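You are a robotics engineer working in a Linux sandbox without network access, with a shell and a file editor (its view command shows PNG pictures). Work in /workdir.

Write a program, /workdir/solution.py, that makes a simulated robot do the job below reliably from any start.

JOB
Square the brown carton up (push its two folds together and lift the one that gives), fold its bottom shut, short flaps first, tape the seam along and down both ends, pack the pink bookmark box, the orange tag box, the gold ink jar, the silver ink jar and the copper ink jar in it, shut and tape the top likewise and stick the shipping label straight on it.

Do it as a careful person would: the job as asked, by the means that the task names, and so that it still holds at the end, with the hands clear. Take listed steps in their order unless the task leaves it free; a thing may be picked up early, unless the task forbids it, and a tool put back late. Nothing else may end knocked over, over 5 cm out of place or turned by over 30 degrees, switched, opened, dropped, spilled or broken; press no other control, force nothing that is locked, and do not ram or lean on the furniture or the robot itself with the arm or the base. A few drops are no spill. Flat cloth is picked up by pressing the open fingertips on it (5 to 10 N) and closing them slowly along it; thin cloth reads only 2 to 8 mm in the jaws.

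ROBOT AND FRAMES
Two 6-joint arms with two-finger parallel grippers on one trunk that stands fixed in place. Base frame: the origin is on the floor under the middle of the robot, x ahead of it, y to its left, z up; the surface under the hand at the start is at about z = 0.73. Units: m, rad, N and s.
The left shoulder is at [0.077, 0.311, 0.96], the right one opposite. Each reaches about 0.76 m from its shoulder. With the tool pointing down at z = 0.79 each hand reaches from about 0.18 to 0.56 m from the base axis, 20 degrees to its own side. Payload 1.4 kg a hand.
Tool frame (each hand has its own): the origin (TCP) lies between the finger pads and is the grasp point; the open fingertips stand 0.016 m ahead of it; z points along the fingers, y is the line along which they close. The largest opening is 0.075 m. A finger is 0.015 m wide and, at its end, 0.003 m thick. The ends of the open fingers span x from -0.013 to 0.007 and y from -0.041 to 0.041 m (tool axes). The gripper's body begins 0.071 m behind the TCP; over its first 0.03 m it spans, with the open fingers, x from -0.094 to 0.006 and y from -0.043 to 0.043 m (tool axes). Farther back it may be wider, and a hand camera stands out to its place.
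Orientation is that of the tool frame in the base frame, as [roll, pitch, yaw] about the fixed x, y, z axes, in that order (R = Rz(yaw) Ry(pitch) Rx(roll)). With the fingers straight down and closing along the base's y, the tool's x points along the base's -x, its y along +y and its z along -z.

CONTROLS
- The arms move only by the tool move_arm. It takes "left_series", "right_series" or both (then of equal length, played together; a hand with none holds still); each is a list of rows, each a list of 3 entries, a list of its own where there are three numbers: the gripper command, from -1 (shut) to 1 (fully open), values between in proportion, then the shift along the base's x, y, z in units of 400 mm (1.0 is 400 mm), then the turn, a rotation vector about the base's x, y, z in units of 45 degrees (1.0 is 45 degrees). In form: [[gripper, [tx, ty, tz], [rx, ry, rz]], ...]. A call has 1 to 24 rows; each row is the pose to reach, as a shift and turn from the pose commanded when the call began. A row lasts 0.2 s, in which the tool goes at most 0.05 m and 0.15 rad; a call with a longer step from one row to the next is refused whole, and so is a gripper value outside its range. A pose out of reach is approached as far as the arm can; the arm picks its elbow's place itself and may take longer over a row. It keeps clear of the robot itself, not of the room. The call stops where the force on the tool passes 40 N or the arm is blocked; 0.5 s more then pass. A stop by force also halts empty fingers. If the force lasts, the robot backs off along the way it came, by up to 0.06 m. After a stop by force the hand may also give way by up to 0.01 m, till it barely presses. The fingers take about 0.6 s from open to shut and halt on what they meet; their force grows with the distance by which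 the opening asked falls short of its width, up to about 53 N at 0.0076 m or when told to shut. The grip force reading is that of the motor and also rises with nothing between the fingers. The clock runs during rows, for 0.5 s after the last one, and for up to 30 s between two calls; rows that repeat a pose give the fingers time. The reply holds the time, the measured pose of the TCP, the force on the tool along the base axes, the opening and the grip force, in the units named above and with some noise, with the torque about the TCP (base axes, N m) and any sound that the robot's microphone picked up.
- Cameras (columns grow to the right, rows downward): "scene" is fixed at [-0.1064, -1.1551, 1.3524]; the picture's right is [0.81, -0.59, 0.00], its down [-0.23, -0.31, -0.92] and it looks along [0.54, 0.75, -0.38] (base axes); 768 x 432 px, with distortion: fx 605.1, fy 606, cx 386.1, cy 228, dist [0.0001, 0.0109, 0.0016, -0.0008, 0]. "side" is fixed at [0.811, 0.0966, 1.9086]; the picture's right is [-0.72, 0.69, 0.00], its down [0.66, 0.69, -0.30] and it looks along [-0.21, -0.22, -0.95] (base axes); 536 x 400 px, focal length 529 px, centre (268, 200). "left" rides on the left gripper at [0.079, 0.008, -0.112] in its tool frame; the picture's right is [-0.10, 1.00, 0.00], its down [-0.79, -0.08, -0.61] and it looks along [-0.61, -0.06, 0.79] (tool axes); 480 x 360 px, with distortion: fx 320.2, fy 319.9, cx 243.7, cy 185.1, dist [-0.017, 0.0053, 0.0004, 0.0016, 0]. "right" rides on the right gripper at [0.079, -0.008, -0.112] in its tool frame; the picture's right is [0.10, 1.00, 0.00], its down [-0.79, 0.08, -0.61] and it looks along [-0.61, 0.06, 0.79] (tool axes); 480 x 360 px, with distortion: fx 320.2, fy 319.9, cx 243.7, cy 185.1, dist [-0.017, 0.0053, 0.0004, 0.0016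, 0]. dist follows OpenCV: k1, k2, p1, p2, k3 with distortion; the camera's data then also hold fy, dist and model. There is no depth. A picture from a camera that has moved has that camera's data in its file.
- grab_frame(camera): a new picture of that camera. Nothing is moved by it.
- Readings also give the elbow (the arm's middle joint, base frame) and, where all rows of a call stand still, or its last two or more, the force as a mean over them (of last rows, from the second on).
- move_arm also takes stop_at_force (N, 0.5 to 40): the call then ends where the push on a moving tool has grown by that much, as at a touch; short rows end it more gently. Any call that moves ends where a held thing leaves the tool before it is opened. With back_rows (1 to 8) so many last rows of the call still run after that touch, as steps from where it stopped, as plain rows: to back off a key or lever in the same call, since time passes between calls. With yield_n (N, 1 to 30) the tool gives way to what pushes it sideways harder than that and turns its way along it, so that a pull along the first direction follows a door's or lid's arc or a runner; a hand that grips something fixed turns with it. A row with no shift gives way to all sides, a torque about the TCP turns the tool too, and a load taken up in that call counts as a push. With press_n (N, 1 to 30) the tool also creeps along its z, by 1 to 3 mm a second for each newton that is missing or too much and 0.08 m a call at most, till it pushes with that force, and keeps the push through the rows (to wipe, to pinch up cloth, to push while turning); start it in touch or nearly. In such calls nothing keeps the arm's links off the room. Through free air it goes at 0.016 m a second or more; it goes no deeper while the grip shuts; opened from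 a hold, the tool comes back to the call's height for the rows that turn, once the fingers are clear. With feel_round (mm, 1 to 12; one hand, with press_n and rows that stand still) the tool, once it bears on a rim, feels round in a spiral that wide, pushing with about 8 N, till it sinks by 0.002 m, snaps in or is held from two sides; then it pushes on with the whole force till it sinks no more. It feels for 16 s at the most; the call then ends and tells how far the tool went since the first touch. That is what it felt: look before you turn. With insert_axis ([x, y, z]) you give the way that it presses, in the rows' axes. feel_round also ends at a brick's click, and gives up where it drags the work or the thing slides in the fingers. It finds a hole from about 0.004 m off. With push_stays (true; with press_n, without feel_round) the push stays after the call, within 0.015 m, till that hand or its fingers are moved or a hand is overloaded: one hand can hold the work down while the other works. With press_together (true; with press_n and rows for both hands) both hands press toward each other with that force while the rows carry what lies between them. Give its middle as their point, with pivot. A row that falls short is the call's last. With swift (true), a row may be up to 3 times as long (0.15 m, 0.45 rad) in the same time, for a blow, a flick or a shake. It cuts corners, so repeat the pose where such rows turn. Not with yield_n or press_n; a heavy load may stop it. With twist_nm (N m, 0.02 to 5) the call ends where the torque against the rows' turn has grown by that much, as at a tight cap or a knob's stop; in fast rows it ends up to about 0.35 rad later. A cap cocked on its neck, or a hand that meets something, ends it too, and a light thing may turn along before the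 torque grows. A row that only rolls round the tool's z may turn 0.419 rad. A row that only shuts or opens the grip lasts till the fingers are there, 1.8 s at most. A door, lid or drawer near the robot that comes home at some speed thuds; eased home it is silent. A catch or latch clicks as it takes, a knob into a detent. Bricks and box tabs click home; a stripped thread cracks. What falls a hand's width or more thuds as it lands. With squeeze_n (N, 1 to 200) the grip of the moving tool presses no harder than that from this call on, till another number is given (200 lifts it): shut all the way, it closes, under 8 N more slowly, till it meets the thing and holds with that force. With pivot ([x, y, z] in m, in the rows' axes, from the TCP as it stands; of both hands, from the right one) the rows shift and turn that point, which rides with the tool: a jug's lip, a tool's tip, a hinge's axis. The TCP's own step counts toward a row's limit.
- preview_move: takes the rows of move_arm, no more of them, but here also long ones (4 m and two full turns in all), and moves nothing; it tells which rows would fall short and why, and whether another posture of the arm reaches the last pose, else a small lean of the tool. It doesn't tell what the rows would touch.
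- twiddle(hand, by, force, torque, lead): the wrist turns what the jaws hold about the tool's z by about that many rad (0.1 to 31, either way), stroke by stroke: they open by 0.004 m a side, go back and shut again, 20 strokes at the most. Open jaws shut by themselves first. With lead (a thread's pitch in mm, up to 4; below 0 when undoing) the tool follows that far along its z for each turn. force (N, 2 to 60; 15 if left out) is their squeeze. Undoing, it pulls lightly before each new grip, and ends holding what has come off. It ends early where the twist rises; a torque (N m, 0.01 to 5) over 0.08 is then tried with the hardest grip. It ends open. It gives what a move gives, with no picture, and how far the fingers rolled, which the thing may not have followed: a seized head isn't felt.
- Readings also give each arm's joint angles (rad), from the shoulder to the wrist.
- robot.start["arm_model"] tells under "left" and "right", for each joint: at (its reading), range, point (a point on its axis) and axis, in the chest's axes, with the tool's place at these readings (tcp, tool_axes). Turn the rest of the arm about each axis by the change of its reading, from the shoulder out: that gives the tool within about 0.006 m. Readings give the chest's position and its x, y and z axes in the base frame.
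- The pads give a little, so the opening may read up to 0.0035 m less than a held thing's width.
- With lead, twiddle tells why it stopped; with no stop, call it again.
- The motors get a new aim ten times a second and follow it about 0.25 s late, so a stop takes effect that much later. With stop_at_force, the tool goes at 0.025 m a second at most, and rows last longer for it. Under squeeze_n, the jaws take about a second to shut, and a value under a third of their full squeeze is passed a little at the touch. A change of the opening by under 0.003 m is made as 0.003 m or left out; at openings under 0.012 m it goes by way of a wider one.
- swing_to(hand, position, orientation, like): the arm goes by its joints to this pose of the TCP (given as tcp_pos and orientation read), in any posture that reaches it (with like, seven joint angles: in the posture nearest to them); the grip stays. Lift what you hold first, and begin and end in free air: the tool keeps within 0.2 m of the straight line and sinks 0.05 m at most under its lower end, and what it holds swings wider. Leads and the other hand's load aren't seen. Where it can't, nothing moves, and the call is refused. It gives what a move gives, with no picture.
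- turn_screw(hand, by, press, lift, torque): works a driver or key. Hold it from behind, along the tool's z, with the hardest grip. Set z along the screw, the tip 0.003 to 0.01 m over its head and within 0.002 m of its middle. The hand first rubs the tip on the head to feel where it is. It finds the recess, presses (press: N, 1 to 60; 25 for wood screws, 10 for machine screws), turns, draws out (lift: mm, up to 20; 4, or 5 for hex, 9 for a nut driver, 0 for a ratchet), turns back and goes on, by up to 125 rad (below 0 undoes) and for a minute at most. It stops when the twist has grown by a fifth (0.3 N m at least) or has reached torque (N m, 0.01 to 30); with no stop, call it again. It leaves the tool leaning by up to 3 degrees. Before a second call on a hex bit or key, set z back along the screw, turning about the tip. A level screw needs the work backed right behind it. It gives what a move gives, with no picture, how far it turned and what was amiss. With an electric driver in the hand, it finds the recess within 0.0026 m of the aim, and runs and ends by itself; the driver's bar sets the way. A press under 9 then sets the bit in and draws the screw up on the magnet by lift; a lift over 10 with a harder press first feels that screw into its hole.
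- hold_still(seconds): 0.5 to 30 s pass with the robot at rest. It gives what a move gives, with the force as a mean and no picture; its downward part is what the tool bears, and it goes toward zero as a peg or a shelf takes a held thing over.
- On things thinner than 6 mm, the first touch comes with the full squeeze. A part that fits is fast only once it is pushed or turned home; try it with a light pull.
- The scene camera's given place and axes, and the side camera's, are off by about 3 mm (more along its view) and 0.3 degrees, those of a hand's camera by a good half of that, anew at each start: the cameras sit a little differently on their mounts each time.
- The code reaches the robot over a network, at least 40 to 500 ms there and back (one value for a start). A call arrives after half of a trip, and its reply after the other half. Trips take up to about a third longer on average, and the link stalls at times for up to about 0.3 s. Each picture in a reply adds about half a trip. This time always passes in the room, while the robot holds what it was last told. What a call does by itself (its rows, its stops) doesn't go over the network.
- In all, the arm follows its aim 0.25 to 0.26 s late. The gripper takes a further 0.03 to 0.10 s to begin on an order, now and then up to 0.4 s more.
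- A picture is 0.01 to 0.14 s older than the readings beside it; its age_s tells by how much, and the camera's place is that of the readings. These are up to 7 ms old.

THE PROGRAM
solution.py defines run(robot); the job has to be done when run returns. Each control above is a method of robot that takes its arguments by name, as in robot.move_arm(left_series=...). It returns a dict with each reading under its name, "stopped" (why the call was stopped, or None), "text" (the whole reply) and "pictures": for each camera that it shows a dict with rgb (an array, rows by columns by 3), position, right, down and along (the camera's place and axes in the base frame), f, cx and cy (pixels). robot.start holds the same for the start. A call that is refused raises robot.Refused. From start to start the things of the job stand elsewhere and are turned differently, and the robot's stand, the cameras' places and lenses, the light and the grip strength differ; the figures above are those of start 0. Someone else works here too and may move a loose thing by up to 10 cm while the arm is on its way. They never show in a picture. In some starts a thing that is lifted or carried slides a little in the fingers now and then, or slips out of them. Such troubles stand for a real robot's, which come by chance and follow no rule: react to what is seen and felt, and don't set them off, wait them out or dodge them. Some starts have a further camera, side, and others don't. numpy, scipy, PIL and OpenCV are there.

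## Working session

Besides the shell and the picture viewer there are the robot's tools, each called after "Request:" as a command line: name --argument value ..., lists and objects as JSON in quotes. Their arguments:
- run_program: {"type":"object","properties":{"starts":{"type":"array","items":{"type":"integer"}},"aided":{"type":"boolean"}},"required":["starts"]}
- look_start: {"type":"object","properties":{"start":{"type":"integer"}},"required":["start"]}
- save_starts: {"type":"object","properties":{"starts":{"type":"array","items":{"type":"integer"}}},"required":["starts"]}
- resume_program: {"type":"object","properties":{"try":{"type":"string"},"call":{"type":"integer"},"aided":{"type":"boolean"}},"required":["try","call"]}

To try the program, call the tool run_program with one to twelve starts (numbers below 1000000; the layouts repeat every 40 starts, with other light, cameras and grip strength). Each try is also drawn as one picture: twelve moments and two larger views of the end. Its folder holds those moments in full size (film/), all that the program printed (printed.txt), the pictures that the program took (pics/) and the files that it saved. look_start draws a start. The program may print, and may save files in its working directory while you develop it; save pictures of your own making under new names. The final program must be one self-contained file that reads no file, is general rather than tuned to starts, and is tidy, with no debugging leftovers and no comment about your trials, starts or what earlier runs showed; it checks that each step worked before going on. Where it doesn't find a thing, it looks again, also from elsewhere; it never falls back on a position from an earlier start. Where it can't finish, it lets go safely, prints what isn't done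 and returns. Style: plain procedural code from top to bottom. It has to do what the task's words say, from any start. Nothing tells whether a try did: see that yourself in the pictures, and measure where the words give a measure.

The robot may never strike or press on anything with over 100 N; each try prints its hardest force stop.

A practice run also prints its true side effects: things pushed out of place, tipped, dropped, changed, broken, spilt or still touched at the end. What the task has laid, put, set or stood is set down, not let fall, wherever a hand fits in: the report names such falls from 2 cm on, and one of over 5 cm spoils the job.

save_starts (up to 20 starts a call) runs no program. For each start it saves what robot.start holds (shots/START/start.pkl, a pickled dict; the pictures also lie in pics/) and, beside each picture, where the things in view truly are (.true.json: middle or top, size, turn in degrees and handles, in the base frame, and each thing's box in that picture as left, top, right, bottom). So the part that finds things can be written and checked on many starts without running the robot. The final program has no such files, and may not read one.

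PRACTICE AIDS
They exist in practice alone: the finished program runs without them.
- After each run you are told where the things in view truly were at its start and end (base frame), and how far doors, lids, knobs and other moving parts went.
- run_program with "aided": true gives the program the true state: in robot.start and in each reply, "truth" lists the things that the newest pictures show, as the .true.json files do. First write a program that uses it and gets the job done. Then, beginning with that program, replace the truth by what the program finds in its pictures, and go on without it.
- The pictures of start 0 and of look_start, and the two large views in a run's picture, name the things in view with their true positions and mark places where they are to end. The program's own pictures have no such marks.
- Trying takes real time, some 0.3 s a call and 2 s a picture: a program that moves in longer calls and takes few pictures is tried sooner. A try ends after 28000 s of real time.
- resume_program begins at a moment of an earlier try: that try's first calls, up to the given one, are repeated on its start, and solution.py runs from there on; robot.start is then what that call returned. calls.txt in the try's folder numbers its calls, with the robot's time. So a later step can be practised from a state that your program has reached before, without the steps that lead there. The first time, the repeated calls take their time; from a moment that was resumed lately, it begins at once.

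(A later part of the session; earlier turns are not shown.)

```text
truly, at the end (base frame, m): brown carton middle [0.508, -0.21, 0.782], turned -58.0 degrees; pink bookmark box middle [0.483, -0.248, 0.749], turned 122.0 degrees; brown carton inside top [0.443, -0.251, 0.738], turned -58.0 degrees; orange tag box middle [0.439, -0.3, 0.753], turned 121.0 degrees; gold ink jar middle [0.508, -0.298, 0.781], turned -134.0 degrees; copper ink jar middle [0.453, -0.317, 0.789], turned -141.0 degrees; shipping label middle [0.475, -0.235, 0.836], turned -148.0 degrees; brown carton back top flap middle [0.411, -0.273, 0.834], turned to 89.2 degrees (shut 90.0, open 0.0); brown carton right top flap middle [0.482, -0.314, 0.829], turned to 89.8 degrees (shut 90.0, open 0.0); brown carton back wall middle [0.378, -0.293, 0.782], turned to 90.8 degrees (shut 90.0, open 0.0); brown carton right wall middle [0.502, -0.347, 0.782], turned to 89.2 degrees (shut 90.0, open 0.0); brown carton front top flap middle [0.476, -0.23, 0.833], turned to 90.1 degrees (shut 90.0, open 0.0); brown carton left top flap middle [0.405, -0.189, 0.828], turned to 91.0 degrees (shut 90.0, open 0.0); brown carton right bottom flap middle [0.482, -0.314, 0.735], turned to 89.7 degrees (shut 90.0, open 0.0); brown carton back bottom flap middle [0.411, -0.273, 0.732], turned to 90.0 degrees (shut 90.0, open 0.0); orange t-shirt middle [0.601, 0.253, 0.766], its own corners (two of the hem, then the upper outer ends) [[0.605, 0.174, 0.735], [0.597, 0.246, 0.735], [0.699, 0.302, 0.735], [0.524, 0.198, 0.735]], the middle of its top edge [0.624, 0.337, 0.739], 21% lying open
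truly, parts that move: brown carton left bottom flap turns from 90 (shut) to 0 (open) degrees: 0 at the start, -2.2 to 98 on the way, 89.7 at the end; brown carton left wall turns from 90 (shut) to 0 (open) degrees: 2 at the start, 2 to 135 on the way, 89.2 at the end; brown carton front bottom flap turns from 90 (shut) to 0 (open) degrees: 0 at the start, -0.6 to 90.3 on the way, 90 at the end; brown carton left top flap turns from 90 (shut) to 0 (open) degrees: 0 at the start, -4.7 to 172 on the way, 91 at the end; brown carton front top flap turns from 90 (shut) to 0 (open) degrees: 0 at the start, 0 to 90.3 on the way, 90.1 at the end; brown carton back bottom flap turns from 90 (shut) to 0 (open) degrees: 0 at the start, -1.4 to 90 on the way, 90 at the end; brown carton right bottom flap turns from 90 (shut) to 0 (open) degrees: -0 at the start, -4.8 to 172 on the way, 89.7 at the end; brown carton back wall turns from 90 (shut) to 0 (open) degrees: 178 at the start, 45 to 178 on the way, 90.8 at the end
While packing the gold ink jar: the gold ink jar was moved.
The carton is packed, taped and labelled.

start 475: the program ran to its end; ended at 1722 s after 886 calls; force stops 0; side effects: none; picture: runs/131_start475/film.png
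truly, at the start (base frame, m): brown carton middle [0.415, -0.155, 0.732], turned -82.0 degrees; pink bookmark box middle [0.392, 0.08, 0.746], turned -85.0 degrees; brown carton inside top [0.37, -0.161, 0.808], turned -82.0 degrees; orange tag box middle [0.477, 0.088, 0.75], turned -85.0 degrees; gold ink jar middle [0.549, 0.158, 0.754], turned -85.0 degrees; silver ink jar middle [0.555, 0.094, 0.754], turned -85.0 degrees; copper ink jar middle [0.56, 0.031, 0.754], turned -85.0 degrees; shipping label middle [0.672, 0.033, 0.805], turned -72.0 degrees; brown carton left bottom flap middle [0.325, -0.132, 0.738], turned to 0.0 degrees (shut 90.0, open 0.0); brown carton front bottom flap middle [0.327, -0.168, 0.732], turned to 0.0 degrees (shut 90.0, open 0.0); brown carton left wall middle [0.409, -0.12, 0.738], turned to 2.0 degrees (shut 90.0, open 0.0); brown carton left top flap middle [0.493, -0.108, 0.738], turned to 0.0 degrees (shut 90.0, open 0.0); brown carton back bottom flap middle [0.349, -0.316, 0.741], turned to 0.0 degrees (shut 90.0, open 0.0); brown carton front top flap middle [0.502, -0.142, 0.732], turned to 0.0 degrees (shut 90.0, open 0.0); brown carton back wall middle [0.437, -0.303, 0.741], turned to 178.0 degrees (shut 90.0, open 0.0); brown carton right bottom flap middle [0.358, -0.35, 0.734], turned to -0.0 degrees (shut 90.0, open 0.0)
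truly, at the end (base frame, m): brown carton middle [0.509, -0.151, 0.782], turned -48.0 degrees; shipping label middle [0.478, -0.18, 0.835], turned -138.0 degrees; brown carton back top flap middle [0.423, -0.228, 0.833], turned to 89.9 degrees (shut 90.0, open 0.0); brown carton right top flap middle [0.501, -0.257, 0.829], turned to 89.8 degrees (shut 90.0, open 0.0); brown carton back wall middle [0.394, -0.253, 0.782], turned to 90.2 degrees (shut 90.0, open 0.0); brown carton right wall middle [0.526, -0.286, 0.782], turned to 89.8 degrees (shut 90.0, open 0.0); red tape gun middle [0.515, -0.57, 0.759], turned 8.0 degrees; brown carton front top flap middle [0.481, -0.176, 0.833], turned to 90.2 degrees (shut 90.0, open 0.0); brown carton left top flap middle [0.403, -0.147, 0.827], turned to 93.0 degrees (shut 90.0, open 0.0); brown carton back bottom flap middle [0.423, -0.228, 0.732], turned to 90.0 degrees (shut 90.0, open 0.0); brown carton left wall middle [0.378, -0.118, 0.782], turned to 89.8 degrees (shut 90.0, open 0.0); order tray middle [0.472, 0.087, 0.735], turned -85.0 degrees; orange t-shirt middle [0.701, 0.353, 0.766], its own corners (two of the hem, then the upper outer ends) [[0.705, 0.274, 0.735], [0.697, 0.346, 0.735], [0.799, 0.403, 0.735], [0.624, 0.299, 0.735]], the middle of its top edge [0.723, 0.437, 0.739], 21% lying open; shirt basket middle [0.71, 0.35, 0.772], turned 0.0 degrees
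truly, parts that move: brown carton left bottom flap turns from 90 (shut) to 0 (open) degrees: 0 at the start, 0 to 99.9 on the way, 89.7 at the end; brown carton front bottom flap turns from 90 (shut) to 0 (open) degrees: 0 at the start, 0 to 90.3 on the way, 90 at the end; brown carton left wall turns from 90 (shut) to 0 (open) degrees: 2 at the start, 2 to 135 on the way, 89.8 at the end; brown carton left top flap turns from 90 (shut) to 0 (open) degrees: 0 at the start, -3.3 to 172 on the way, 93 at the end; brown carton back bottom flap turns from 90 (shut) to 0 (open) degrees: 0 at the start, -2.3 to 90.3 on the way, 90 at the end; brown carton front top flap turns from 90 (shut) to 0 (open) degrees: 0 at the start, 0 to 90.3 on the way, 90.2 at the end; brown carton back wall turns from 90 (shut) to 0 (open) degrees: 178 at the start, 45 to 178 on the way, 90.2 at the end; brown carton right bottom flap turns from 90 (shut) to 0 (open) degrees: -0 at the start, -4.1 to 172 on the way, 89.7 at the end
While packing the orange tag box: the orange tag box was moved.
The carton is packed, taped and labelled.

start 476: the program ran to its end; ended at 1809 s after 935 calls; force stops 0; side effects: none; picture: runs/131_start476/film.png
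truly, at the start (base frame, m): brown carton middle [0.51, -0.155, 0.732], turned -90.0 degrees; pink bookmark box middle [0.435, 0.105, 0.746], turned -90.0 degrees; brown carton inside top [0.465, -0.155, 0.808], turned -90.0 degrees; orange tag box middle [0.52, 0.105, 0.75], turned -90.0 degrees; gold ink jar middle [0.598, 0.169, 0.754], turned -90.0 degrees; silver ink jar middle [0.598, 0.105, 0.754], turned -90.0 degrees; copper ink jar middle [0.598, 0.041, 0.754], turned -90.0 degrees; shipping label middle [0.727, 0.04, 0.805], turned -90.0 degrees; order tray middle [0.515, 0.105, 0.735], turned -90.0 degrees; brown carton left bottom flap middle [0.425, -0.12, 0.738], turned to 0.0 degrees (shut 90.0, open 0.0); brown carton front bottom flap middle [0.421, -0.155, 0.732], turned to 0.0 degrees (shut 90.0, open 0.0); brown carton back bottom flap middle [0.421, -0.305, 0.741], turned to 0.0 degrees (shut 90.0, open 0.0); brown carton left wall middle [0.51, -0.12, 0.738], turned to 2.0 degrees (shut 90.0, open 0.0); brown carton right bottom flap middle [0.425, -0.34, 0.734], turned to -0.0 degrees (shut 90.0, open 0.0); brown carton back wall middle [0.51, -0.305, 0.741], turned to 178.0 degrees (shut 90.0, open 0.0); brown carton right wall middle [0.51, -0.34, 0.734], turned to 2.0 degrees (shut 90.0, open 0.0)
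truly, at the end (base frame, m): brown carton middle [0.513, -0.149, 0.782], turned -50.0 degrees; pink bookmark box middle [0.491, -0.19, 0.749], turned -49.0 degrees; orange tag box middle [0.457, -0.254, 0.753], turned 128.0 degrees; gold ink jar middle [0.519, -0.238, 0.781], turned 152.0 degrees; silver ink jar middle [0.493, -0.202, 0.781], turned 13.0 degrees; copper ink jar middle [0.47, -0.261, 0.789], turned 138.0 degrees; shipping label middle [0.484, -0.181, 0.836], turned -139.0 degrees; brown carton back top flap middle [0.425, -0.224, 0.834], turned to 88.7 degrees (shut 90.0, open 0.0); brown carton right top flap middle [0.502, -0.256, 0.829], turned to 89.8 degrees (shut 90.0, open 0.0); brown carton back wall middle [0.396, -0.248, 0.782], turned to 90.6 degrees (shut 90.0, open 0.0); brown carton right wall middle [0.526, -0.285, 0.782], turned to 89.4 degrees (shut 90.0, open 0.0); brown carton front top flap middle [0.484, -0.173, 0.833], turned to 90.1 degrees (shut 90.0, open 0.0); brown carton left top flap middle [0.408, -0.142, 0.827], turned to 92.7 degrees (shut 90.0, open 0.0); brown carton back bottom flap middle [0.425, -0.224, 0.732], turned to 90.0 degrees (shut 90.0, open 0.0); brown carton right bottom flap middle [0.502, -0.256, 0.735], turned to 89.7 degrees (shut 90.0, open 0.0); red tape gun middle [0.574, -0.553, 0.759], turned 9.0 degrees
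truly, parts that move: brown carton left bottom flap turns from 90 (shut) to 0 (open) degrees: 0 at the start, 0 to 99 on the way, 89.7 at the end; brown carton front bottom flap turns from 90 (shut) to 0 (open) degrees: 0 at the start, 0 to 90.3 on the way, 90 at the end; brown carton back bottom flap turns from 90 (shut) to 0 (open) degrees: 0 at the start, -3 to 90.3 on the way, 90 at the end; brown carton left wall turns from 90 (shut) to 0 (open) degrees: 2 at the start, 2 to 135 on the way, 89.4 at the end; brown carton right bottom flap turns from 90 (shut) to 0 (open) degrees: -0 at the start, -1.9 to 172 on the way, 89.7 at the end; brown carton back wall turns from 90 (shut) to 0 (open) degrees: 178 at the start, 45 to 178 on the way, 90.6 at the end; brown carton right wall turns from 90 (shut) to 0 (open) degrees: 2 at the start, 2 to 135 on the way, 89.4 at the end; brown carton right top flap turns from 90 (shut) to 0 (open) degrees: -0 at the start, -0.3 to 99.3 on the way, 89.8 at the end
While packing the orange tag box: the orange tag box was moved.
The carton is packed, taped and labelled.

start 477: the program ran to its end; ended at 1784 s after 916 calls; force stops 0; side effects: none; picture: runs/131_start477/film.png
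truly, at the start (base frame, m): brown carton middle [0.46, -0.155, 0.732], turned -90.0 degrees; pink bookmark box middle [0.385, 0.105, 0.746], turned -90.0 degrees; brown carton inside top [0.415, -0.155, 0.808], turned -90.0 degrees; orange tag box middle [0.47, 0.105, 0.75], turned -90.0 degrees; gold ink jar middle [0.548, 0.169, 0.754], turned -90.0 degrees; silver ink jar middle [0.548, 0.105, 0.754], turned -90.0 degrees; copper ink jar middle [0.548, 0.041, 0.754], turned -90.0 degrees; shipping label middle [0.677, 0.04, 0.805], turned -90.0 degrees; brown carton left bottom flap middle [0.375, -0.12, 0.738], turned to 0.0 degrees (shut 90.0, open 0.0); brown carton front bottom flap middle [0.371, -0.155, 0.732], turned to 0.0 degrees (shut 90.0, open 0.0); brown carton back bottom flap middle [0.371, -0.305, 0.741], turned to 0.0 degrees (shut 90.0, open 0.0); brown carton left wall middle [0.46, -0.12, 0.738], turned to 2.0 degrees (shut 90.0, open 0.0); brown carton right bottom flap middle [0.375, -0.34, 0.734], turned to -0.0 degrees (shut 90.0, open 0.0); brown carton back wall middle [0.46, -0.305, 0.741], turned to 178.0 degrees (shut 90.0, open 0.0); brown carton right wall middle [0.46, -0.34, 0.734], turned to 2.0 degrees (shut 90.0, open 0.0); brown carton left top flap middle [0.545, -0.12, 0.738], turned to 0.0 degrees (shut 90.0, open 0.0)
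truly, at the end (base frame, m): pink bookmark box middle [0.482, -0.189, 0.749], turned -48.0 degrees; brown carton inside top [0.449, -0.2, 0.738], turned -48.0 degrees; orange tag box middle [0.453, -0.249, 0.753], turned 131.0 degrees; gold ink jar middle [0.521, -0.239, 0.781], turned 126.0 degrees; silver ink jar middle [0.487, -0.201, 0.781], turned 118.0 degrees; copper ink jar middle [0.471, -0.263, 0.789], turned -176.0 degrees; shipping label middle [0.471, -0.18, 0.835], turned -138.0 degrees; brown carton back top flap middle [0.419, -0.225, 0.833], turned to 90.0 degrees (shut 90.0, open 0.0); brown carton back wall middle [0.391, -0.251, 0.782], turned to 90.0 degrees (shut 90.0, open 0.0); brown carton right top flap middle [0.497, -0.255, 0.829], turned to 89.9 degrees (shut 90.0, open 0.0); brown carton right wall middle [0.523, -0.284, 0.782], turned to 90.0 degrees (shut 90.0, open 0.0); red tape gun middle [0.531, -0.553, 0.759], turned 10.0 degrees; brown carton front top flap middle [0.477, -0.174, 0.833], turned to 90.2 degrees (shut 90.0, open 0.0); brown carton left top flap middle [0.399, -0.145, 0.827], turned to 93.0 degrees (shut 90.0, open 0.0); brown carton back bottom flap middle [0.419, -0.225, 0.732], turned to 90.0 degrees (shut 90.0, open 0.0); order tray middle [0.465, 0.105, 0.735], turned -90.0 degrees
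truly, parts that move: brown carton left bottom flap turns from 90 (shut) to 0 (open) degrees: 0 at the start, 0 to 99.4 on the way, 89.7 at the end; brown carton front bottom flap turns from 90 (shut) to 0 (open) degrees: 0 at the start, -0.3 to 90.3 on the way, 90 at the end; brown carton back bottom flap turns from 90 (shut) to 0 (open) degrees: 0 at the start, -5.1 to 90.3 on the way, 90 at the end; brown carton left wall turns from 90 (shut) to 0 (open) degrees: 2 at the start, 2 to 135 on the way, 90 at the end; brown carton right bottom flap turns from 90 (shut) to 0 (open) degrees: -0 at the start, -2.8 to 172 on the way, 90.1 at the end; brown carton back wall turns from 90 (shut) to 0 (open) degrees: 178 at the start, 45 to 178 on the way, 90 at the end; brown carton right wall turns from 90 (shut) to 0 (open) degrees: 2 at the start, 2 to 135 on the way, 90 at the end; brown carton left top flap turns from 90 (shut) to 0 (open) degrees: 0 at the start, -4.4 to 172 on the way, 93 at the end
While packing the orange tag box: the orange tag box was moved.
The carton is packed, taped and labelled.

start 478: the program ran to its end; ended at 1934 s after 925 calls; force stops 0; side effects: none; picture: runs/131_start478/film.png
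truly, at the start (base frame, m): brown carton middle [0.51, -0.155, 0.732], turned -90.0 degrees; pink bookmark box middle [0.435, 0.105, 0.746], turned -90.0 degrees; brown carton inside top [0.465, -0.155, 0.808], turned -90.0 degrees; orange tag box middle [0.52, 0.105, 0.75], turned -90.0 degrees; gold ink jar middle [0.598, 0.169, 0.754], turned -90.0 degrees; silver ink jar middle [0.598, 0.105, 0.754], turned -90.0 degrees; copper ink jar middle [0.598, 0.041, 0.754], turned -90.0 degrees; shipping label middle [0.727, 0.04, 0.805], turned -90.0 degrees; order tray middle [0.515, 0.105, 0.735], turned -90.0 degrees; brown carton left bottom flap middle [0.425, -0.12, 0.738], turned to 0.0 degrees (shut 90.0, open 0.0); brown carton front bottom flap middle [0.421, -0.155, 0.732], turned to 0.0 degrees (shut 90.0, open 0.0); brown carton left wall middle [0.51, -0.12, 0.738], turned to 2.0 degrees (shut 90.0, open 0.0); brown carton back bottom flap middle [0.421, -0.305, 0.741], turned to 0.0 degrees (shut 90.0, open 0.0); brown carton right bottom flap middle [0.425, -0.34, 0.734], turned to -0.0 degrees (shut 90.0, open 0.0); brown carton back wall middle [0.51, -0.305, 0.741], turned to 178.0 degrees (shut 90.0, open 0.0); brown carton left top flap middle [0.595, -0.12, 0.738], turned to 0.0 degrees (shut 90.0, open 0.0)
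truly, at the end (base frame, m): brown carton middle [0.507, -0.147, 0.782], turned -44.0 degrees; pink bookmark box middle [0.491, -0.189, 0.749], turned 136.0 degrees; brown carton inside top [0.453, -0.202, 0.738], turned -44.0 degrees; orange tag box middle [0.458, -0.25, 0.753], turned -44.0 degrees; gold ink jar middle [0.522, -0.231, 0.781], turned -171.0 degrees; silver ink jar middle [0.49, -0.198, 0.781], turned 135.0 degrees; copper ink jar middle [0.475, -0.262, 0.789], turned -143.0 degrees; shipping label middle [0.472, -0.184, 0.835], turned -136.0 degrees; brown carton back top flap middle [0.425, -0.229, 0.833], turned to 90.0 degrees (shut 90.0, open 0.0); brown carton back wall middle [0.399, -0.257, 0.782], turned to 89.7 degrees (shut 90.0, open 0.0); brown carton right top flap middle [0.506, -0.253, 0.829], turned to 89.9 degrees (shut 90.0, open 0.0); brown carton right wall middle [0.533, -0.28, 0.782], turned to 90.3 degrees (shut 90.0, open 0.0); brown carton front top flap middle [0.48, -0.175, 0.833], turned to 90.2 degrees (shut 90.0, open 0.0); brown carton left top flap middle [0.4, -0.151, 0.828], turned to 92.2 degrees (shut 90.0, open 0.0); brown carton back bottom flap middle [0.425, -0.229, 0.732], turned to 90.0 degrees (shut 90.0, open 0.0); brown carton right bottom flap middle [0.506, -0.253, 0.735], turned to 89.7 degrees (shut 90.0, open 0.0)
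truly, parts that move: brown carton left bottom flap turns from 90 (shut) to 0 (open) degrees: 0 at the start, -1.6 to 99.3 on the way, 89.7 at the end; brown carton front bottom flap turns from 90 (shut) to 0 (open) degrees: 0 at the start, -0.7 to 90.3 on the way, 90 at the end; brown carton left wall turns from 90 (shut) to 0 (open) degrees: 2 at the start, 2 to 135 on the way, 90.3 at the end; brown carton back bottom flap turns from 90 (shut) to 0 (open) degrees: 0 at the start, -1.8 to 90.3 on the way, 90 at the end; brown carton right bottom flap turns from 90 (shut) to 0 (open) degrees: -0 at the start, -4.2 to 172 on the way, 89.7 at the end; brown carton back wall turns from 90 (shut) to 0 (open) degrees: 178 at the start, 45 to 178 on the way, 89.7 at the end; brown carton left top flap turns from 90 (shut) to 0 (open) degrees: 0 at the start, -3.6 to 172 on the way, 92.2 at the end; brown carton front top flap turns from 90 (shut) to 0 (open) degrees: 0 at the start, 0 to 90.3 on the way, 90.2 at the end
While packing the orange tag box: the orange tag box slipped from the fingers.
The carton is packed, taped and labelled.

start 479: the program ran to its end; ended at 1661 s after 903 calls; force stops 0; side effects: none; picture: runs/131_start479/film.png
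truly, at the start (base frame, m): brown carton middle [0.46, -0.155, 0.732], turned -90.0 degrees; pink bookmark box middle [0.385, 0.105, 0.746], turned -90.0 degrees; brown carton inside top [0.415, -0.155, 0.808], turned -90.0 degrees; orange tag box middle [0.47, 0.105, 0.75], turned -90.0 degrees; gold ink jar middle [0.548, 0.169, 0.754], turned -90.0 degrees; silver ink jar middle [0.548, 0.105, 0.754], turned -90.0 degrees; copper ink jar middle [0.548, 0.041, 0.754], turned -90.0 degrees; shipping label middle [0.677, 0.04, 0.805], turned -90.0 degrees; brown carton left bottom flap middle [0.375, -0.12, 0.738], turned to 0.0 degrees (shut 90.0, open 0.0); brown carton front bottom flap middle [0.371, -0.155, 0.732], turned to 0.0 degrees (shut 90.0, open 0.0); brown carton left wall middle [0.46, -0.12, 0.738], turned to 2.0 degrees (shut 90.0, open 0.0); brown carton back bottom flap middle [0.371, -0.305, 0.741], turned to 0.0 degrees (shut 90.0, open 0.0); brown carton left top flap middle [0.545, -0.12, 0.738], turned to 0.0 degrees (shut 90.0, open 0.0); brown carton right bottom flap middle [0.375, -0.34, 0.734], turned to -0.0 degrees (shut 90.0, open 0.0); brown carton back wall middle [0.46, -0.305, 0.741], turned to 178.0 degrees (shut 90.0, open 0.0); brown carton front top flap middle [0.549, -0.155, 0.732], turned to 0.0 degrees (shut 90.0, open 0.0)
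truly, at the end (base frame, m): brown carton middle [0.506, -0.154, 0.782], turned -47.0 degrees; pink bookmark box middle [0.488, -0.194, 0.749], turned 133.0 degrees; brown carton inside top [0.45, -0.206, 0.738], turned -47.0 degrees; orange tag box middle [0.454, -0.254, 0.753], turned 134.0 degrees; gold ink jar middle [0.523, -0.243, 0.781], turned 164.0 degrees; silver ink jar middle [0.488, -0.204, 0.781], turned 88.0 degrees; copper ink jar middle [0.474, -0.269, 0.789], turned -174.0 degrees; shipping label middle [0.466, -0.19, 0.835], turned -137.0 degrees; brown carton back top flap middle [0.422, -0.234, 0.833], turned to 90.0 degrees (shut 90.0, open 0.0); brown carton back wall middle [0.395, -0.26, 0.782], turned to 90.6 degrees (shut 90.0, open 0.0); brown carton right top flap middle [0.5, -0.261, 0.829], turned to 89.9 degrees (shut 90.0, open 0.0); brown carton right wall middle [0.527, -0.288, 0.782], turned to 89.4 degrees (shut 90.0, open 0.0); red tape gun middle [0.524, -0.553, 0.759], turned 10.0 degrees; brown carton front top flap middle [0.478, -0.18, 0.833], turned to 90.2 degrees (shut 90.0, open 0.0); brown carton left top flap middle [0.4, -0.153, 0.829], turned to 90.9 degrees (shut 90.0, open 0.0); brown carton back bottom flap middle [0.422, -0.234, 0.732], turned to 90.0 degrees (shut 90.0, open 0.0)
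truly, parts that move: brown carton left bottom flap turns from 90 (shut) to 0 (open) degrees: 0 at the start, -2.2 to 99.2 on the way, 89.7 at the end; brown carton front bottom flap turns from 90 (shut) to 0 (open) degrees: 0 at the start, -0.6 to 90.3 on the way, 90.1 at the end; brown carton left wall turns from 90 (shut) to 0 (open) degrees: 2 at the start, 2 to 135 on the way, 89.4 at the end; brown carton back bottom flap turns from 90 (shut) to 0 (open) degrees: 0 at the start, -2.2 to 90.3 on the way, 90 at the end; brown carton left top flap turns from 90 (shut) to 0 (open) degrees: 0 at the start, -0.8 to 172 on the way, 90.9 at the end; brown carton right bottom flap turns from 90 (shut) to 0 (open) degrees: -0 at the start, -5.1 to 172 on the way, 89.7 at the end; brown carton back wall turns from 90 (shut) to 0 (open) degrees: 178 at the start, 45 to 178 on the way, 90.6 at the end; brown carton front top flap turns from 90 (shut) to 0 (open) degrees: 0 at the start, 0 to 90.3 on the way, 90.2 at the end
While packing the gold ink jar: the gold ink jar was moved.
The carton is packed, taped and labelled.

start 480: the program ran to its end; ended at 1675 s after 901 calls; force stops 0; side effects: none; picture: runs/131_start480/film.png
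truly, at the start (base frame, m): brown carton middle [0.503, -0.152, 0.732], turned -91.0 degrees; pink bookmark box middle [0.391, 0.108, 0.746], turned -94.0 degrees; brown carton inside top [0.459, -0.151, 0.808], turned -91.0 degrees; orange tag box middle [0.476, 0.102, 0.75], turned -94.0 degrees; gold ink jar middle [0.558, 0.16, 0.754], turned -94.0 degrees; silver ink jar middle [0.554, 0.096, 0.754], turned -94.0 degrees; copper ink jar middle [0.549, 0.032, 0.754], turned -94.0 degrees; shipping label middle [0.65, 0.035, 0.805], turned -85.0 degrees; brown carton left bottom flap middle [0.419, -0.116, 0.738], turned to 0.0 degrees (shut 90.0, open 0.0); brown carton front bottom flap middle [0.414, -0.151, 0.732], turned to 0.0 degrees (shut 90.0, open 0.0); brown carton left wall middle [0.504, -0.117, 0.738], turned to 2.0 degrees (shut 90.0, open 0.0); brown carton back bottom flap middle [0.412, -0.301, 0.741], turned to 0.0 degrees (shut 90.0, open 0.0); brown carton right bottom flap middle [0.415, -0.336, 0.734], turned to -0.0 degrees (shut 90.0, open 0.0); brown carton back wall middle [0.501, -0.302, 0.741], turned to 178.0 degrees (shut 90.0, open 0.0); brown carton left top flap middle [0.589, -0.118, 0.738], turned to 0.0 degrees (shut 90.0, open 0.0); brown carton right wall middle [0.5, -0.337, 0.734], turned to 2.0 degrees (shut 90.0, open 0.0)
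truly, at the end (base frame, m): brown carton middle [0.515, -0.15, 0.782], turned -46.0 degrees; pink bookmark box middle [0.495, -0.191, 0.749], turned 135.0 degrees; brown carton inside top [0.459, -0.202, 0.738], turned -46.0 degrees; orange tag box middle [0.467, -0.255, 0.753], turned -49.0 degrees; gold ink jar middle [0.532, -0.239, 0.781], turned 115.0 degrees; silver ink jar middle [0.495, -0.199, 0.781], turned 100.0 degrees; copper ink jar middle [0.482, -0.264, 0.789], turned -179.0 degrees; shipping label middle [0.482, -0.184, 0.835], turned -136.0 degrees; brown carton back top flap middle [0.434, -0.232, 0.833], turned to 89.8 degrees (shut 90.0, open 0.0); brown carton back wall middle [0.406, -0.258, 0.782], turned to 91.6 degrees (shut 90.0, open 0.0); brown carton right top flap middle [0.511, -0.258, 0.829], turned to 89.9 degrees (shut 90.0, open 0.0); brown carton right wall middle [0.538, -0.285, 0.782], turned to 88.4 degrees (shut 90.0, open 0.0); red tape gun middle [0.491, -0.592, 0.759], turned 18.0 degrees; brown carton front top flap middle [0.487, -0.176, 0.833], turned to 90.2 degrees (shut 90.0, open 0.0); brown carton left top flap middle [0.41, -0.15, 0.828], turned to 92.0 degrees (shut 90.0, open 0.0); brown carton back bottom flap middle [0.434, -0.232, 0.732], turned to 90.0 degrees (shut 90.0, open 0.0)
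truly, parts that move: brown carton left bottom flap turns from 90 (shut) to 0 (open) degrees: 0 at the start, -2.2 to 100.3 on the way, 89.7 at the end; brown carton front bottom flap turns from 90 (shut) to 0 (open) degrees: 0 at the start, -1.8 to 90.3 on the way, 90 at the end; brown carton left wall turns from 90 (shut) to 0 (open) degrees: 2 at the start, 2 to 135 on the way, 88.4 at the end; brown carton back bottom flap turns from 90 (shut) to 0 (open) degrees: 0 at the start, -7.1 to 90.3 on the way, 90 at the end; brown carton right bottom flap turns from 90 (shut) to 0 (open) degrees: -0 at the start, -3.9 to 172 on the way, 89.7 at the end; brown carton back wall turns from 90 (shut) to 0 (open) degrees: 178 at the start, 45 to 178 on the way, 91.6 at the end; brown carton left top flap turns from 90 (shut) to 0 (open) degrees: 0 at the start, -1.2 to 172 on the way, 92 at the end; brown carton right wall turns from 90 (shut) to 0 (open) degrees: 2 at the start, 2 to 135 on the way, 88.4 at the end
While packing the gold ink jar: the gold ink jar slipped from the fingers.
While packing the gold ink jar: the gold ink jar was moved.
The carton is packed, taped and labelled.

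start 481: the program ran to its end; ended at 1778 s after 892 calls; force stops 0; side effects: order tray was pushed out of place; picture: runs/131_start481/film.png
truly, at the start (base frame, m): brown carton middle [0.481, -0.198, 0.732], turned -62.0 degrees; pink bookmark box middle [0.393, 0.101, 0.746], turned -86.0 degrees; brown carton inside top [0.442, -0.219, 0.808], turned -62.0 degrees; orange tag box middle [0.478, 0.107, 0.75], turned -86.0 degrees; gold ink jar middle [0.551, 0.177, 0.754], turned -86.0 degrees; silver ink jar middle [0.556, 0.113, 0.754], turned -86.0 degrees; copper ink jar middle [0.56, 0.049, 0.754], turned -86.0 degrees; shipping label middle [0.688, 0.034, 0.805], turned -76.0 degrees; brown carton left bottom flap middle [0.39, -0.207, 0.738], turned to 0.0 degrees (shut 90.0, open 0.0); brown carton front bottom flap middle [0.403, -0.24, 0.732], turned to 0.0 degrees (shut 90.0, open 0.0); brown carton left wall middle [0.465, -0.167, 0.738], turned to 2.0 degrees (shut 90.0, open 0.0); brown carton left top flap middle [0.54, -0.127, 0.738], turned to 0.0 degrees (shut 90.0, open 0.0); brown carton front top flap middle [0.56, -0.157, 0.732], turned to 0.0 degrees (shut 90.0, open 0.0); brown carton back bottom flap middle [0.474, -0.372, 0.741], turned to 0.0 degrees (shut 90.0, open 0.0); brown carton back wall middle [0.552, -0.331, 0.741], turned to 178.0 degrees (shut 90.0, open 0.0); brown carton right bottom flap middle [0.493, -0.402, 0.734], turned to -0.0 degrees (shut 90.0, open 0.0)
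truly, at the end (base frame, m): brown carton middle [0.349, 0.037, 0.782], turned -58.0 degrees; orange tag box middle [0.276, -0.047, 0.753], turned 123.0 degrees; copper ink jar middle [0.297, -0.07, 0.789], turned 179.0 degrees; shipping label middle [0.688, 0.034, 0.805], turned -76.0 degrees; red tape gun middle [0.512, -0.543, 0.759], turned 42.0 degrees; order tray middle [0.459, 0.162, 0.735], turned -107.0 degrees; brown carton left top flap middle [0.246, 0.058, 0.829], turned to 91.0 degrees (shut 90.0, open 0.0); brown carton front top flap middle [0.323, 0.02, 0.856], turned to 53.3 degrees (shut 90.0, open 0.0); brown carton left wall middle [0.225, 0.09, 0.782], turned to 89.2 degrees (shut 90.0, open 0.0); brown carton right wall middle [0.344, -0.1, 0.782], turned to 89.2 degrees (shut 90.0, open 0.0); orange t-shirt middle [0.701, 0.353, 0.766], its own corners (two of the hem, then the upper outer ends) [[0.705, 0.274, 0.735], [0.697, 0.346, 0.735], [0.799, 0.402, 0.735], [0.624, 0.299, 0.735]], the middle of its top edge [0.724, 0.437, 0.739], 21% lying open; brown carton right top flap middle [0.323, -0.068, 0.831], turned to 87.2 degrees (shut 90.0, open 0.0); shirt basket middle [0.71, 0.35, 0.772], turned 0.0 degrees; brown carton back top flap middle [0.243, -0.032, 0.86], turned to 46.0 degrees (shut 90.0, open 0.0)
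truly, parts that move: brown carton left bottom flap turns from 90 (shut) to 0 (open) degrees: 0 at the start, -0.1 to 98.7 on the way, 89.7 at the end; brown carton front bottom flap turns from 90 (shut) to 0 (open) degrees: 0 at the start, -2.4 to 90.3 on the way, 90 at the end; brown carton left wall turns from 90 (shut) to 0 (open) degrees: 2 at the start, 2 to 135 on the way, 89.2 at the end; brown carton left top flap turns from 90 (shut) to 0 (open) degrees: 0 at the start, -1.7 to 172 on the way, 91 at the end; brown carton front top flap turns from 90 (shut) to 0 (open) degrees: 0 at the start, -2 to 90.3 on the way, 53.3 at the end; brown carton back bottom flap turns from 90 (shut) to 0 (open) degrees: 0 at the start, -3.5 to 90.4 on the way, 90 at the end; brown carton back wall turns from 90 (shut) to 0 (open) degrees: 178 at the start, 45 to 178 on the way, 90.8 at the end; brown carton right bottom flap turns from 90 (shut) to 0 (open) degrees: -0 at the start, -2.2 to 172 on the way, 89.8 at the end
While shutting and taping the top: the tape gun did not come round the carton's edge.
While shutting and taping the top: the carton is not as it should be.
While shutting and taping the top: the carton is not as it should be.
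While shutting and taping the top: the carton is not as it should be.
While shutting and taping the top: the carton is not as it should be.
While shutting and taping the top: the carton is not as it should be.
Not done: shutting and taping the top; taking the label; laying the label on; pressing the label on; putting the tape gun back.

start 482: the program ran to its end; ended at 1817 s after 964 calls; force stops 0; side effects: none; picture: runs/131_start482/film.png
truly, at the start (base frame, m): brown carton middle [0.481, -0.097, 0.732], turned -74.0 degrees; pink bookmark box middle [0.392, 0.152, 0.746], turned -89.0 degrees; brown carton inside top [0.438, -0.109, 0.808], turned -74.0 degrees; orange tag box middle [0.477, 0.153, 0.75], turned -89.0 degrees; gold ink jar middle [0.554, 0.217, 0.754], turned -89.0 degrees; silver ink jar middle [0.555, 0.153, 0.754], turned -89.0 degrees; copper ink jar middle [0.556, 0.089, 0.754], turned -89.0 degrees; shipping label middle [0.691, 0.084, 0.805], turned -95.0 degrees; brown carton left bottom flap middle [0.39, -0.086, 0.738], turned to 0.0 degrees (shut 90.0, open 0.0); brown carton front bottom flap middle [0.396, -0.121, 0.732], turned to 0.0 degrees (shut 90.0, open 0.0); brown carton left wall middle [0.471, -0.063, 0.738], turned to 2.0 degrees (shut 90.0, open 0.0); brown carton back bottom flap middle [0.437, -0.265, 0.741], turned to 0.0 degrees (shut 90.0, open 0.0); brown carton right bottom flap middle [0.45, -0.298, 0.734], turned to -0.0 degrees (shut 90.0, open 0.0); brown carton back wall middle [0.522, -0.241, 0.741], turned to 178.0 degrees (shut 90.0, open 0.0); brown carton left top flap middle [0.553, -0.04, 0.738], turned to 0.0 degrees (shut 90.0, open 0.0); brown carton front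 top flap middle [0.567, -0.073, 0.732], turned to 0.0 degrees (shut 90.0, open 0.0)
truly, at the end (base frame, m): brown carton middle [0.51, -0.149, 0.782], turned -51.0 degrees; pink bookmark box middle [0.491, -0.195, 0.749], turned -51.0 degrees; brown carton inside top [0.45, -0.198, 0.738], turned -51.0 degrees; orange tag box middle [0.45, -0.251, 0.753], turned -51.0 degrees; silver ink jar middle [0.486, -0.2, 0.781], turned 131.0 degrees; shipping label middle [0.473, -0.183, 0.835], turned -141.0 degrees; brown carton back top flap middle [0.424, -0.226, 0.833], turned to 90.0 degrees (shut 90.0, open 0.0); brown carton right top flap middle [0.497, -0.258, 0.829], turned to 89.8 degrees (shut 90.0, open 0.0); brown carton back wall middle [0.394, -0.25, 0.782], turned to 92.2 degrees (shut 90.0, open 0.0); red tape gun middle [0.49, -0.538, 0.759], turned 16.0 degrees; brown carton right wall middle [0.522, -0.287, 0.782], turned to 87.8 degrees (shut 90.0, open 0.0); brown carton front top flap middle [0.48, -0.173, 0.833], turned to 90.2 degrees (shut 90.0, open 0.0); brown carton left top flap middle [0.407, -0.142, 0.827], turned to 93.5 degrees (shut 90.0, open 0.0); brown carton back bottom flap middle [0.424, -0.226, 0.732], turned to 90.0 degrees (shut 90.0, open 0.0); order tray middle [0.472, 0.153, 0.735], turned -89.0 degrees; brown carton left wall middle [0.382, -0.113, 0.782], turned to 87.8 degrees (shut 90.0, open 0.0)
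truly, parts that move: brown carton left bottom flap turns from 90 (shut) to 0 (open) degrees: 0 at the start, 0 to 96.5 on the way, 89.7 at the end; brown carton front bottom flap turns from 90 (shut) to 0 (open) degrees: 0 at the start, -4.2 to 90.3 on the way, 90 at the end; brown carton left wall turns from 90 (shut) to 0 (open) degrees: 2 at the start, 2 to 135 on the way, 87.8 at the end; brown carton back bottom flap turns from 90 (shut) to 0 (open) degrees: 0 at the start, -5 to 90.3 on the way, 90 at the end; brown carton right bottom flap turns from 90 (shut) to 0 (open) degrees: -0 at the start, -4 to 172 on the way, 89.7 at the end; brown carton back wall turns from 90 (shut) to 0 (open) degrees: 178 at the start, 45 to 178 on the way, 92.2 at the end; brown carton left top flap turns from 90 (shut) to 0 (open) degrees: 0 at the start, -2.7 to 172 on the way, 93.5 at the end; brown carton front top flap turns from 90 (shut) to 0 (open) degrees: 0 at the start, -1.2 to 90.3 on the way, 90.2 at the end
While shutting and taping the bottom: the tape does not run down both ends.
The carton is packed, taped and labelled.

start 483: the program ran to its end; ended at 1787 s after 878 calls; force stops 0; side effects: none; picture: runs/131_start483/film.png
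truly, at the start (base frame, m): brown carton middle [0.407, -0.175, 0.732], turned -95.0 degrees; pink bookmark box middle [0.293, 0.115, 0.746], turned -91.0 degrees; brown carton inside top [0.363, -0.171, 0.808], turned -95.0 degrees; orange tag box middle [0.378, 0.114, 0.75], turned -91.0 degrees; gold ink jar middle [0.457, 0.177, 0.754], turned -91.0 degrees; silver ink jar middle [0.456, 0.113, 0.754], turned -91.0 degrees; copper ink jar middle [0.456, 0.049, 0.754], turned -91.0 degrees; shipping label middle [0.568, 0.048, 0.805], turned -95.0 degrees; brown carton left bottom flap middle [0.326, -0.132, 0.738], turned to 0.0 degrees (shut 90.0, open 0.0); brown carton front bottom flap middle [0.319, -0.167, 0.732], turned to 0.0 degrees (shut 90.0, open 0.0); order tray middle [0.373, 0.114, 0.735], turned -91.0 degrees; brown carton left wall middle [0.41, -0.14, 0.738], turned to 2.0 degrees (shut 90.0, open 0.0); brown carton back bottom flap middle [0.304, -0.316, 0.741], turned to 0.0 degrees (shut 90.0, open 0.0); brown carton back wall middle [0.393, -0.324, 0.741], turned to 178.0 degrees (shut 90.0, open 0.0); brown carton left top flap middle [0.495, -0.148, 0.738], turned to 0.0 degrees (shut 90.0, open 0.0); brown carton front top flap middle [0.495, -0.183, 0.732], turned to 0.0 degrees (shut 90.0, open 0.0)
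truly, at the end (base frame, m): brown carton middle [0.485, -0.139, 0.782], turned -48.0 degrees; pink bookmark box middle [0.465, -0.182, 0.749], turned 133.0 degrees; brown carton inside top [0.429, -0.19, 0.738], turned -48.0 degrees; orange tag box middle [0.433, -0.238, 0.753], turned 132.0 degrees; gold ink jar middle [0.499, -0.227, 0.781], turned 52.0 degrees; silver ink jar middle [0.466, -0.191, 0.781], turned 57.0 degrees; copper ink jar middle [0.452, -0.254, 0.789], turned -175.0 degrees; shipping label middle [0.45, -0.172, 0.835], turned -137.0 degrees; brown carton back top flap middle [0.402, -0.218, 0.833], turned to 90.0 degrees (shut 90.0, open 0.0); brown carton right top flap middle [0.479, -0.246, 0.829], turned to 89.9 degrees (shut 90.0, open 0.0); red tape gun middle [0.387, -0.585, 0.759], turned 13.0 degrees; brown carton back wall middle [0.374, -0.244, 0.782], turned to 91.1 degrees (shut 90.0, open 0.0); brown carton right wall middle [0.505, -0.274, 0.782], turned to 88.9 degrees (shut 90.0, open 0.0); orange t-shirt middle [0.601, 0.353, 0.766], its own corners (two of the hem, then the upper outer ends) [[0.605, 0.274, 0.735], [0.597, 0.346, 0.735], [0.699, 0.402, 0.735], [0.524, 0.298, 0.735]], the middle of its top edge [0.624, 0.437, 0.739], 21% lying open; brown carton front top flap middle [0.457, -0.164, 0.833], turned to 90.3 degrees (shut 90.0, open 0.0); shirt basket middle [0.61, 0.35, 0.772], turned 0.0 degrees
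truly, parts that move: brown carton left bottom flap turns from 90 (shut) to 0 (open) degrees: 0 at the start, -1.1 to 104.3 on the way, 89.7 at the end; brown carton front bottom flap turns from 90 (shut) to 0 (open) degrees: 0 at the start, -0.5 to 90.3 on the way, 90 at the end; brown carton left wall turns from 90 (shut) to 0 (open) degrees: 2 at the start, 2 to 135 on the way, 88.9 at the end; brown carton back bottom flap turns from 90 (shut) to 0 (open) degrees: 0 at the start, -2.4 to 90.3 on the way, 90 at the end; brown carton back wall turns from 90 (shut) to 0 (open) degrees: 178 at the start, 45 to 178 on the way, 91.1 at the end; brown carton left top flap turns from 90 (shut) to 0 (open) degrees: 0 at the start, -0.7 to 172 on the way, 93.4 at the end; brown carton front top flap turns from 90 (shut) to 0 (open) degrees: 0 at the start, -2 to 90.3 on the way, 90.3 at the end; brown carton right bottom flap turns from 90 (shut) to 0 (open) degrees: -0 at the start, -2.9 to 172 on the way, 89.7 at the end
While packing the orange tag box: the orange tag box slipped from the fingers.
The carton is packed, taped and labelled.
```

```bash
cd /workdir; ls runs/131_start472 runs/131_start472/film; python3 -c "
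from PIL import Image
import glob
for f in sorted(glob.glob('runs/131_start472/film/*'))[-3:]: print(f, Image.open(f).size)
print(Image.open('runs/131_start472/film.png').size)"; ls runs/131_start481/pics | grep png | tail -45 | tr '\n' ' '
```

```text
runs/131_start472:
calls.txt
film
film.png
pics
printed.txt
solution.py

runs/131_start472/film:
00_0s.png
01_102s.png
02_216s.png
03_417s.png
04_630s.png
05_773s.png
06_966s.png
07_1099s.png
08_1217s.png
09_1312s.png
10_1432s.png
11_1629s.png
runs/131_start472/film/09_1312s.png (640, 400)
runs/131_start472/film/10_1432s.png (640, 400)
runs/131_start472/film/11_1629s.png (640, 400)
(1280, 1000)
631_right.png 637_scene.png 649_scene.png 650_left.png 668_scene.png 681_scene.png 682_left.png 704_scene.png 725_scene.png 726_right.png 733_scene.png 756_scene.png 766_scene.png 767_right.png 771_right.png 837_right.png 840_scene.png 841_left.png 842_side.png 844_right.png 847_right.png 857_right.png 860_scene.png 861_left.png 862_side.png 864_right.png 867_right.png 877_right.png 880_scene.png 881_left.png 882_side.png 884_right.png 887_right.png 897_right.png 900_scene.png 901_left.png 902_side.png 904_right.png 907_right.png 917_right.png 920_scene.png 921_left.png 922_side.png 924_right.png 927_right.png 
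```

View /workdir/runs/131_start481/film.png

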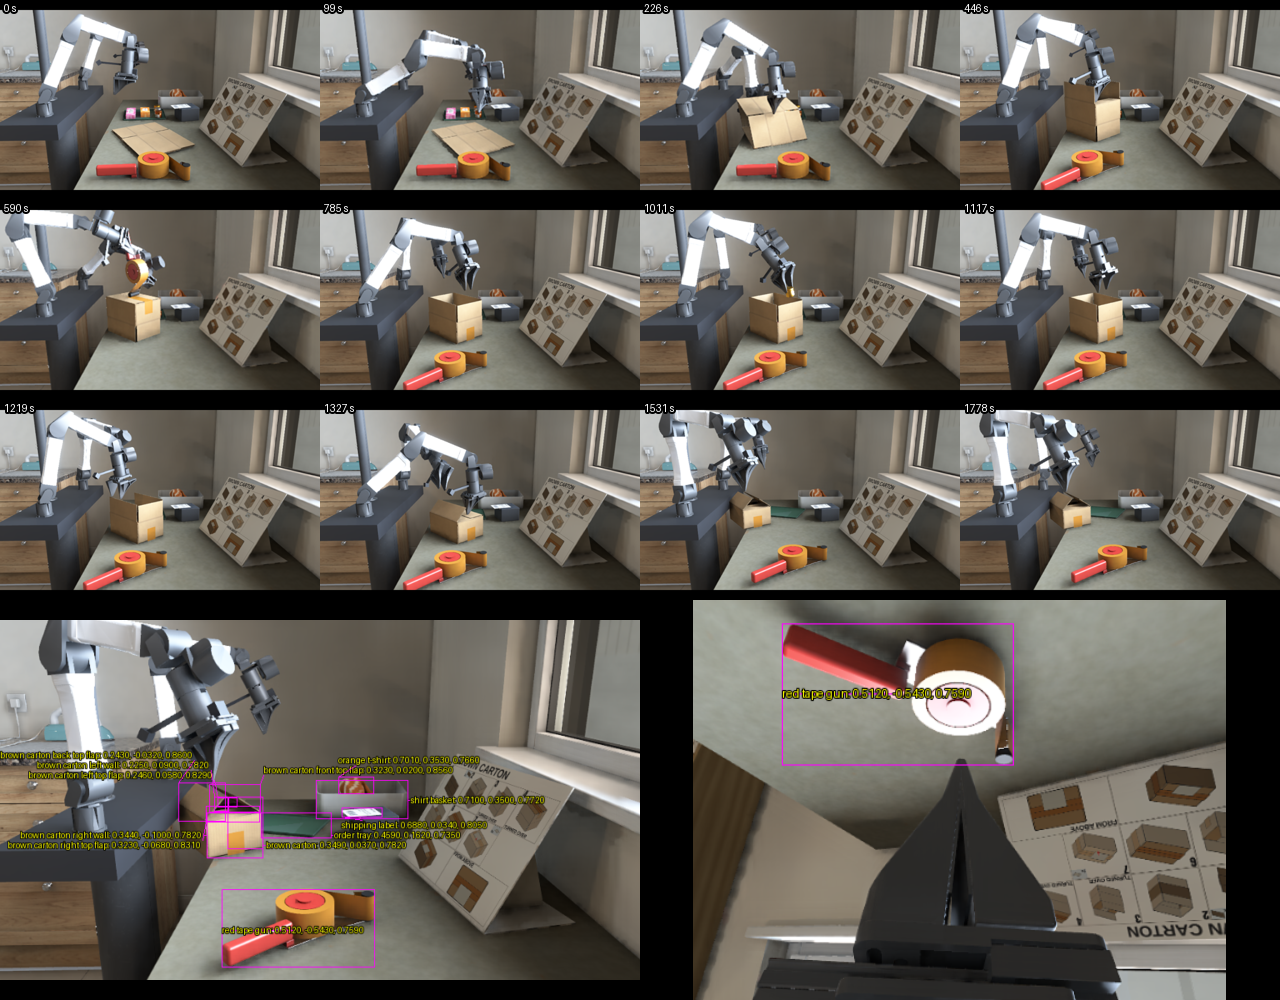

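```bash
cd /workdir && sed -n 757,842p runs/131_start481/calls.txt | awk '{printf "%s:%.1f%s ", $1, $2-p, ($4=="move_arm"?"":"("$4")"); p=$2}'; echo; python3 - <<'EOF'
from PIL import Image
fs=['756_scene','766_scene','767_right','771_right','837_right','840_scene']
im=Image.new('RGB',(1440,720))
for i,f in enumerate(fs):
    a=Image.open('runs/131_start481/pics/%s.png'%f).convert('RGB')
    if 'scene' in f: a=a.crop((144,40,624,400))
    im.paste(a.resize((480,360)),(480*(i%3),360*(i//3)))
im.save('v/a.png')
EOF
```

```text
757:1389.4 758:1.6 759:1.8 760:1.8 761:6.1 762:1.5 763:1.0 764:1.4 765:1.8 766:2.0 767:2.0 768:1.8 769:1.2 770:1.0 771:1.0 772:1.0 773:1.0 774:1.0 775:1.0 776:1.0 777:1.0 778:1.0 779:1.0 780:1.0 781:1.1 782:6.9 783:5.4 784:2.0 785:2.0 786:1.4 787:1.2 788:1.2 789:1.8 790:1.0 791:3.6 792:4.8 793:4.5 794:0.1(grab_frame) 795:4.5 796:4.6 797:0.1(grab_frame) 798:0.1(grab_frame) 799:2.5(grab_frame) 800:6.6 801:0.1(grab_frame) 802:10.5 803:1.4 804:0.0(grab_frame) 805:7.3 806:1.4 807:1.0 808:1.2 809:1.2 810:4.4 811:5.4 812:3.6 813:4.3 814:0.1(grab_frame) 815:4.4 816:4.7 817:0.1(grab_frame) 818:0.2(grab_frame) 819:2.5(grab_frame) 820:6.9 821:0.1(grab_frame) 822:12.0 823:1.2 824:0.0(grab_frame) 825:8.9 826:1.5 827:0.9 828:1.2 829:1.2 830:4.5 831:5.4 832:3.6 833:4.5 834:0.0(grab_frame) 835:4.5 836:4.6 837:0.1(grab_frame) 838:0.1(grab_frame) 839:3.2(grab_frame) 840:7.8 841:0.1(grab_frame) 842:11.9 
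```

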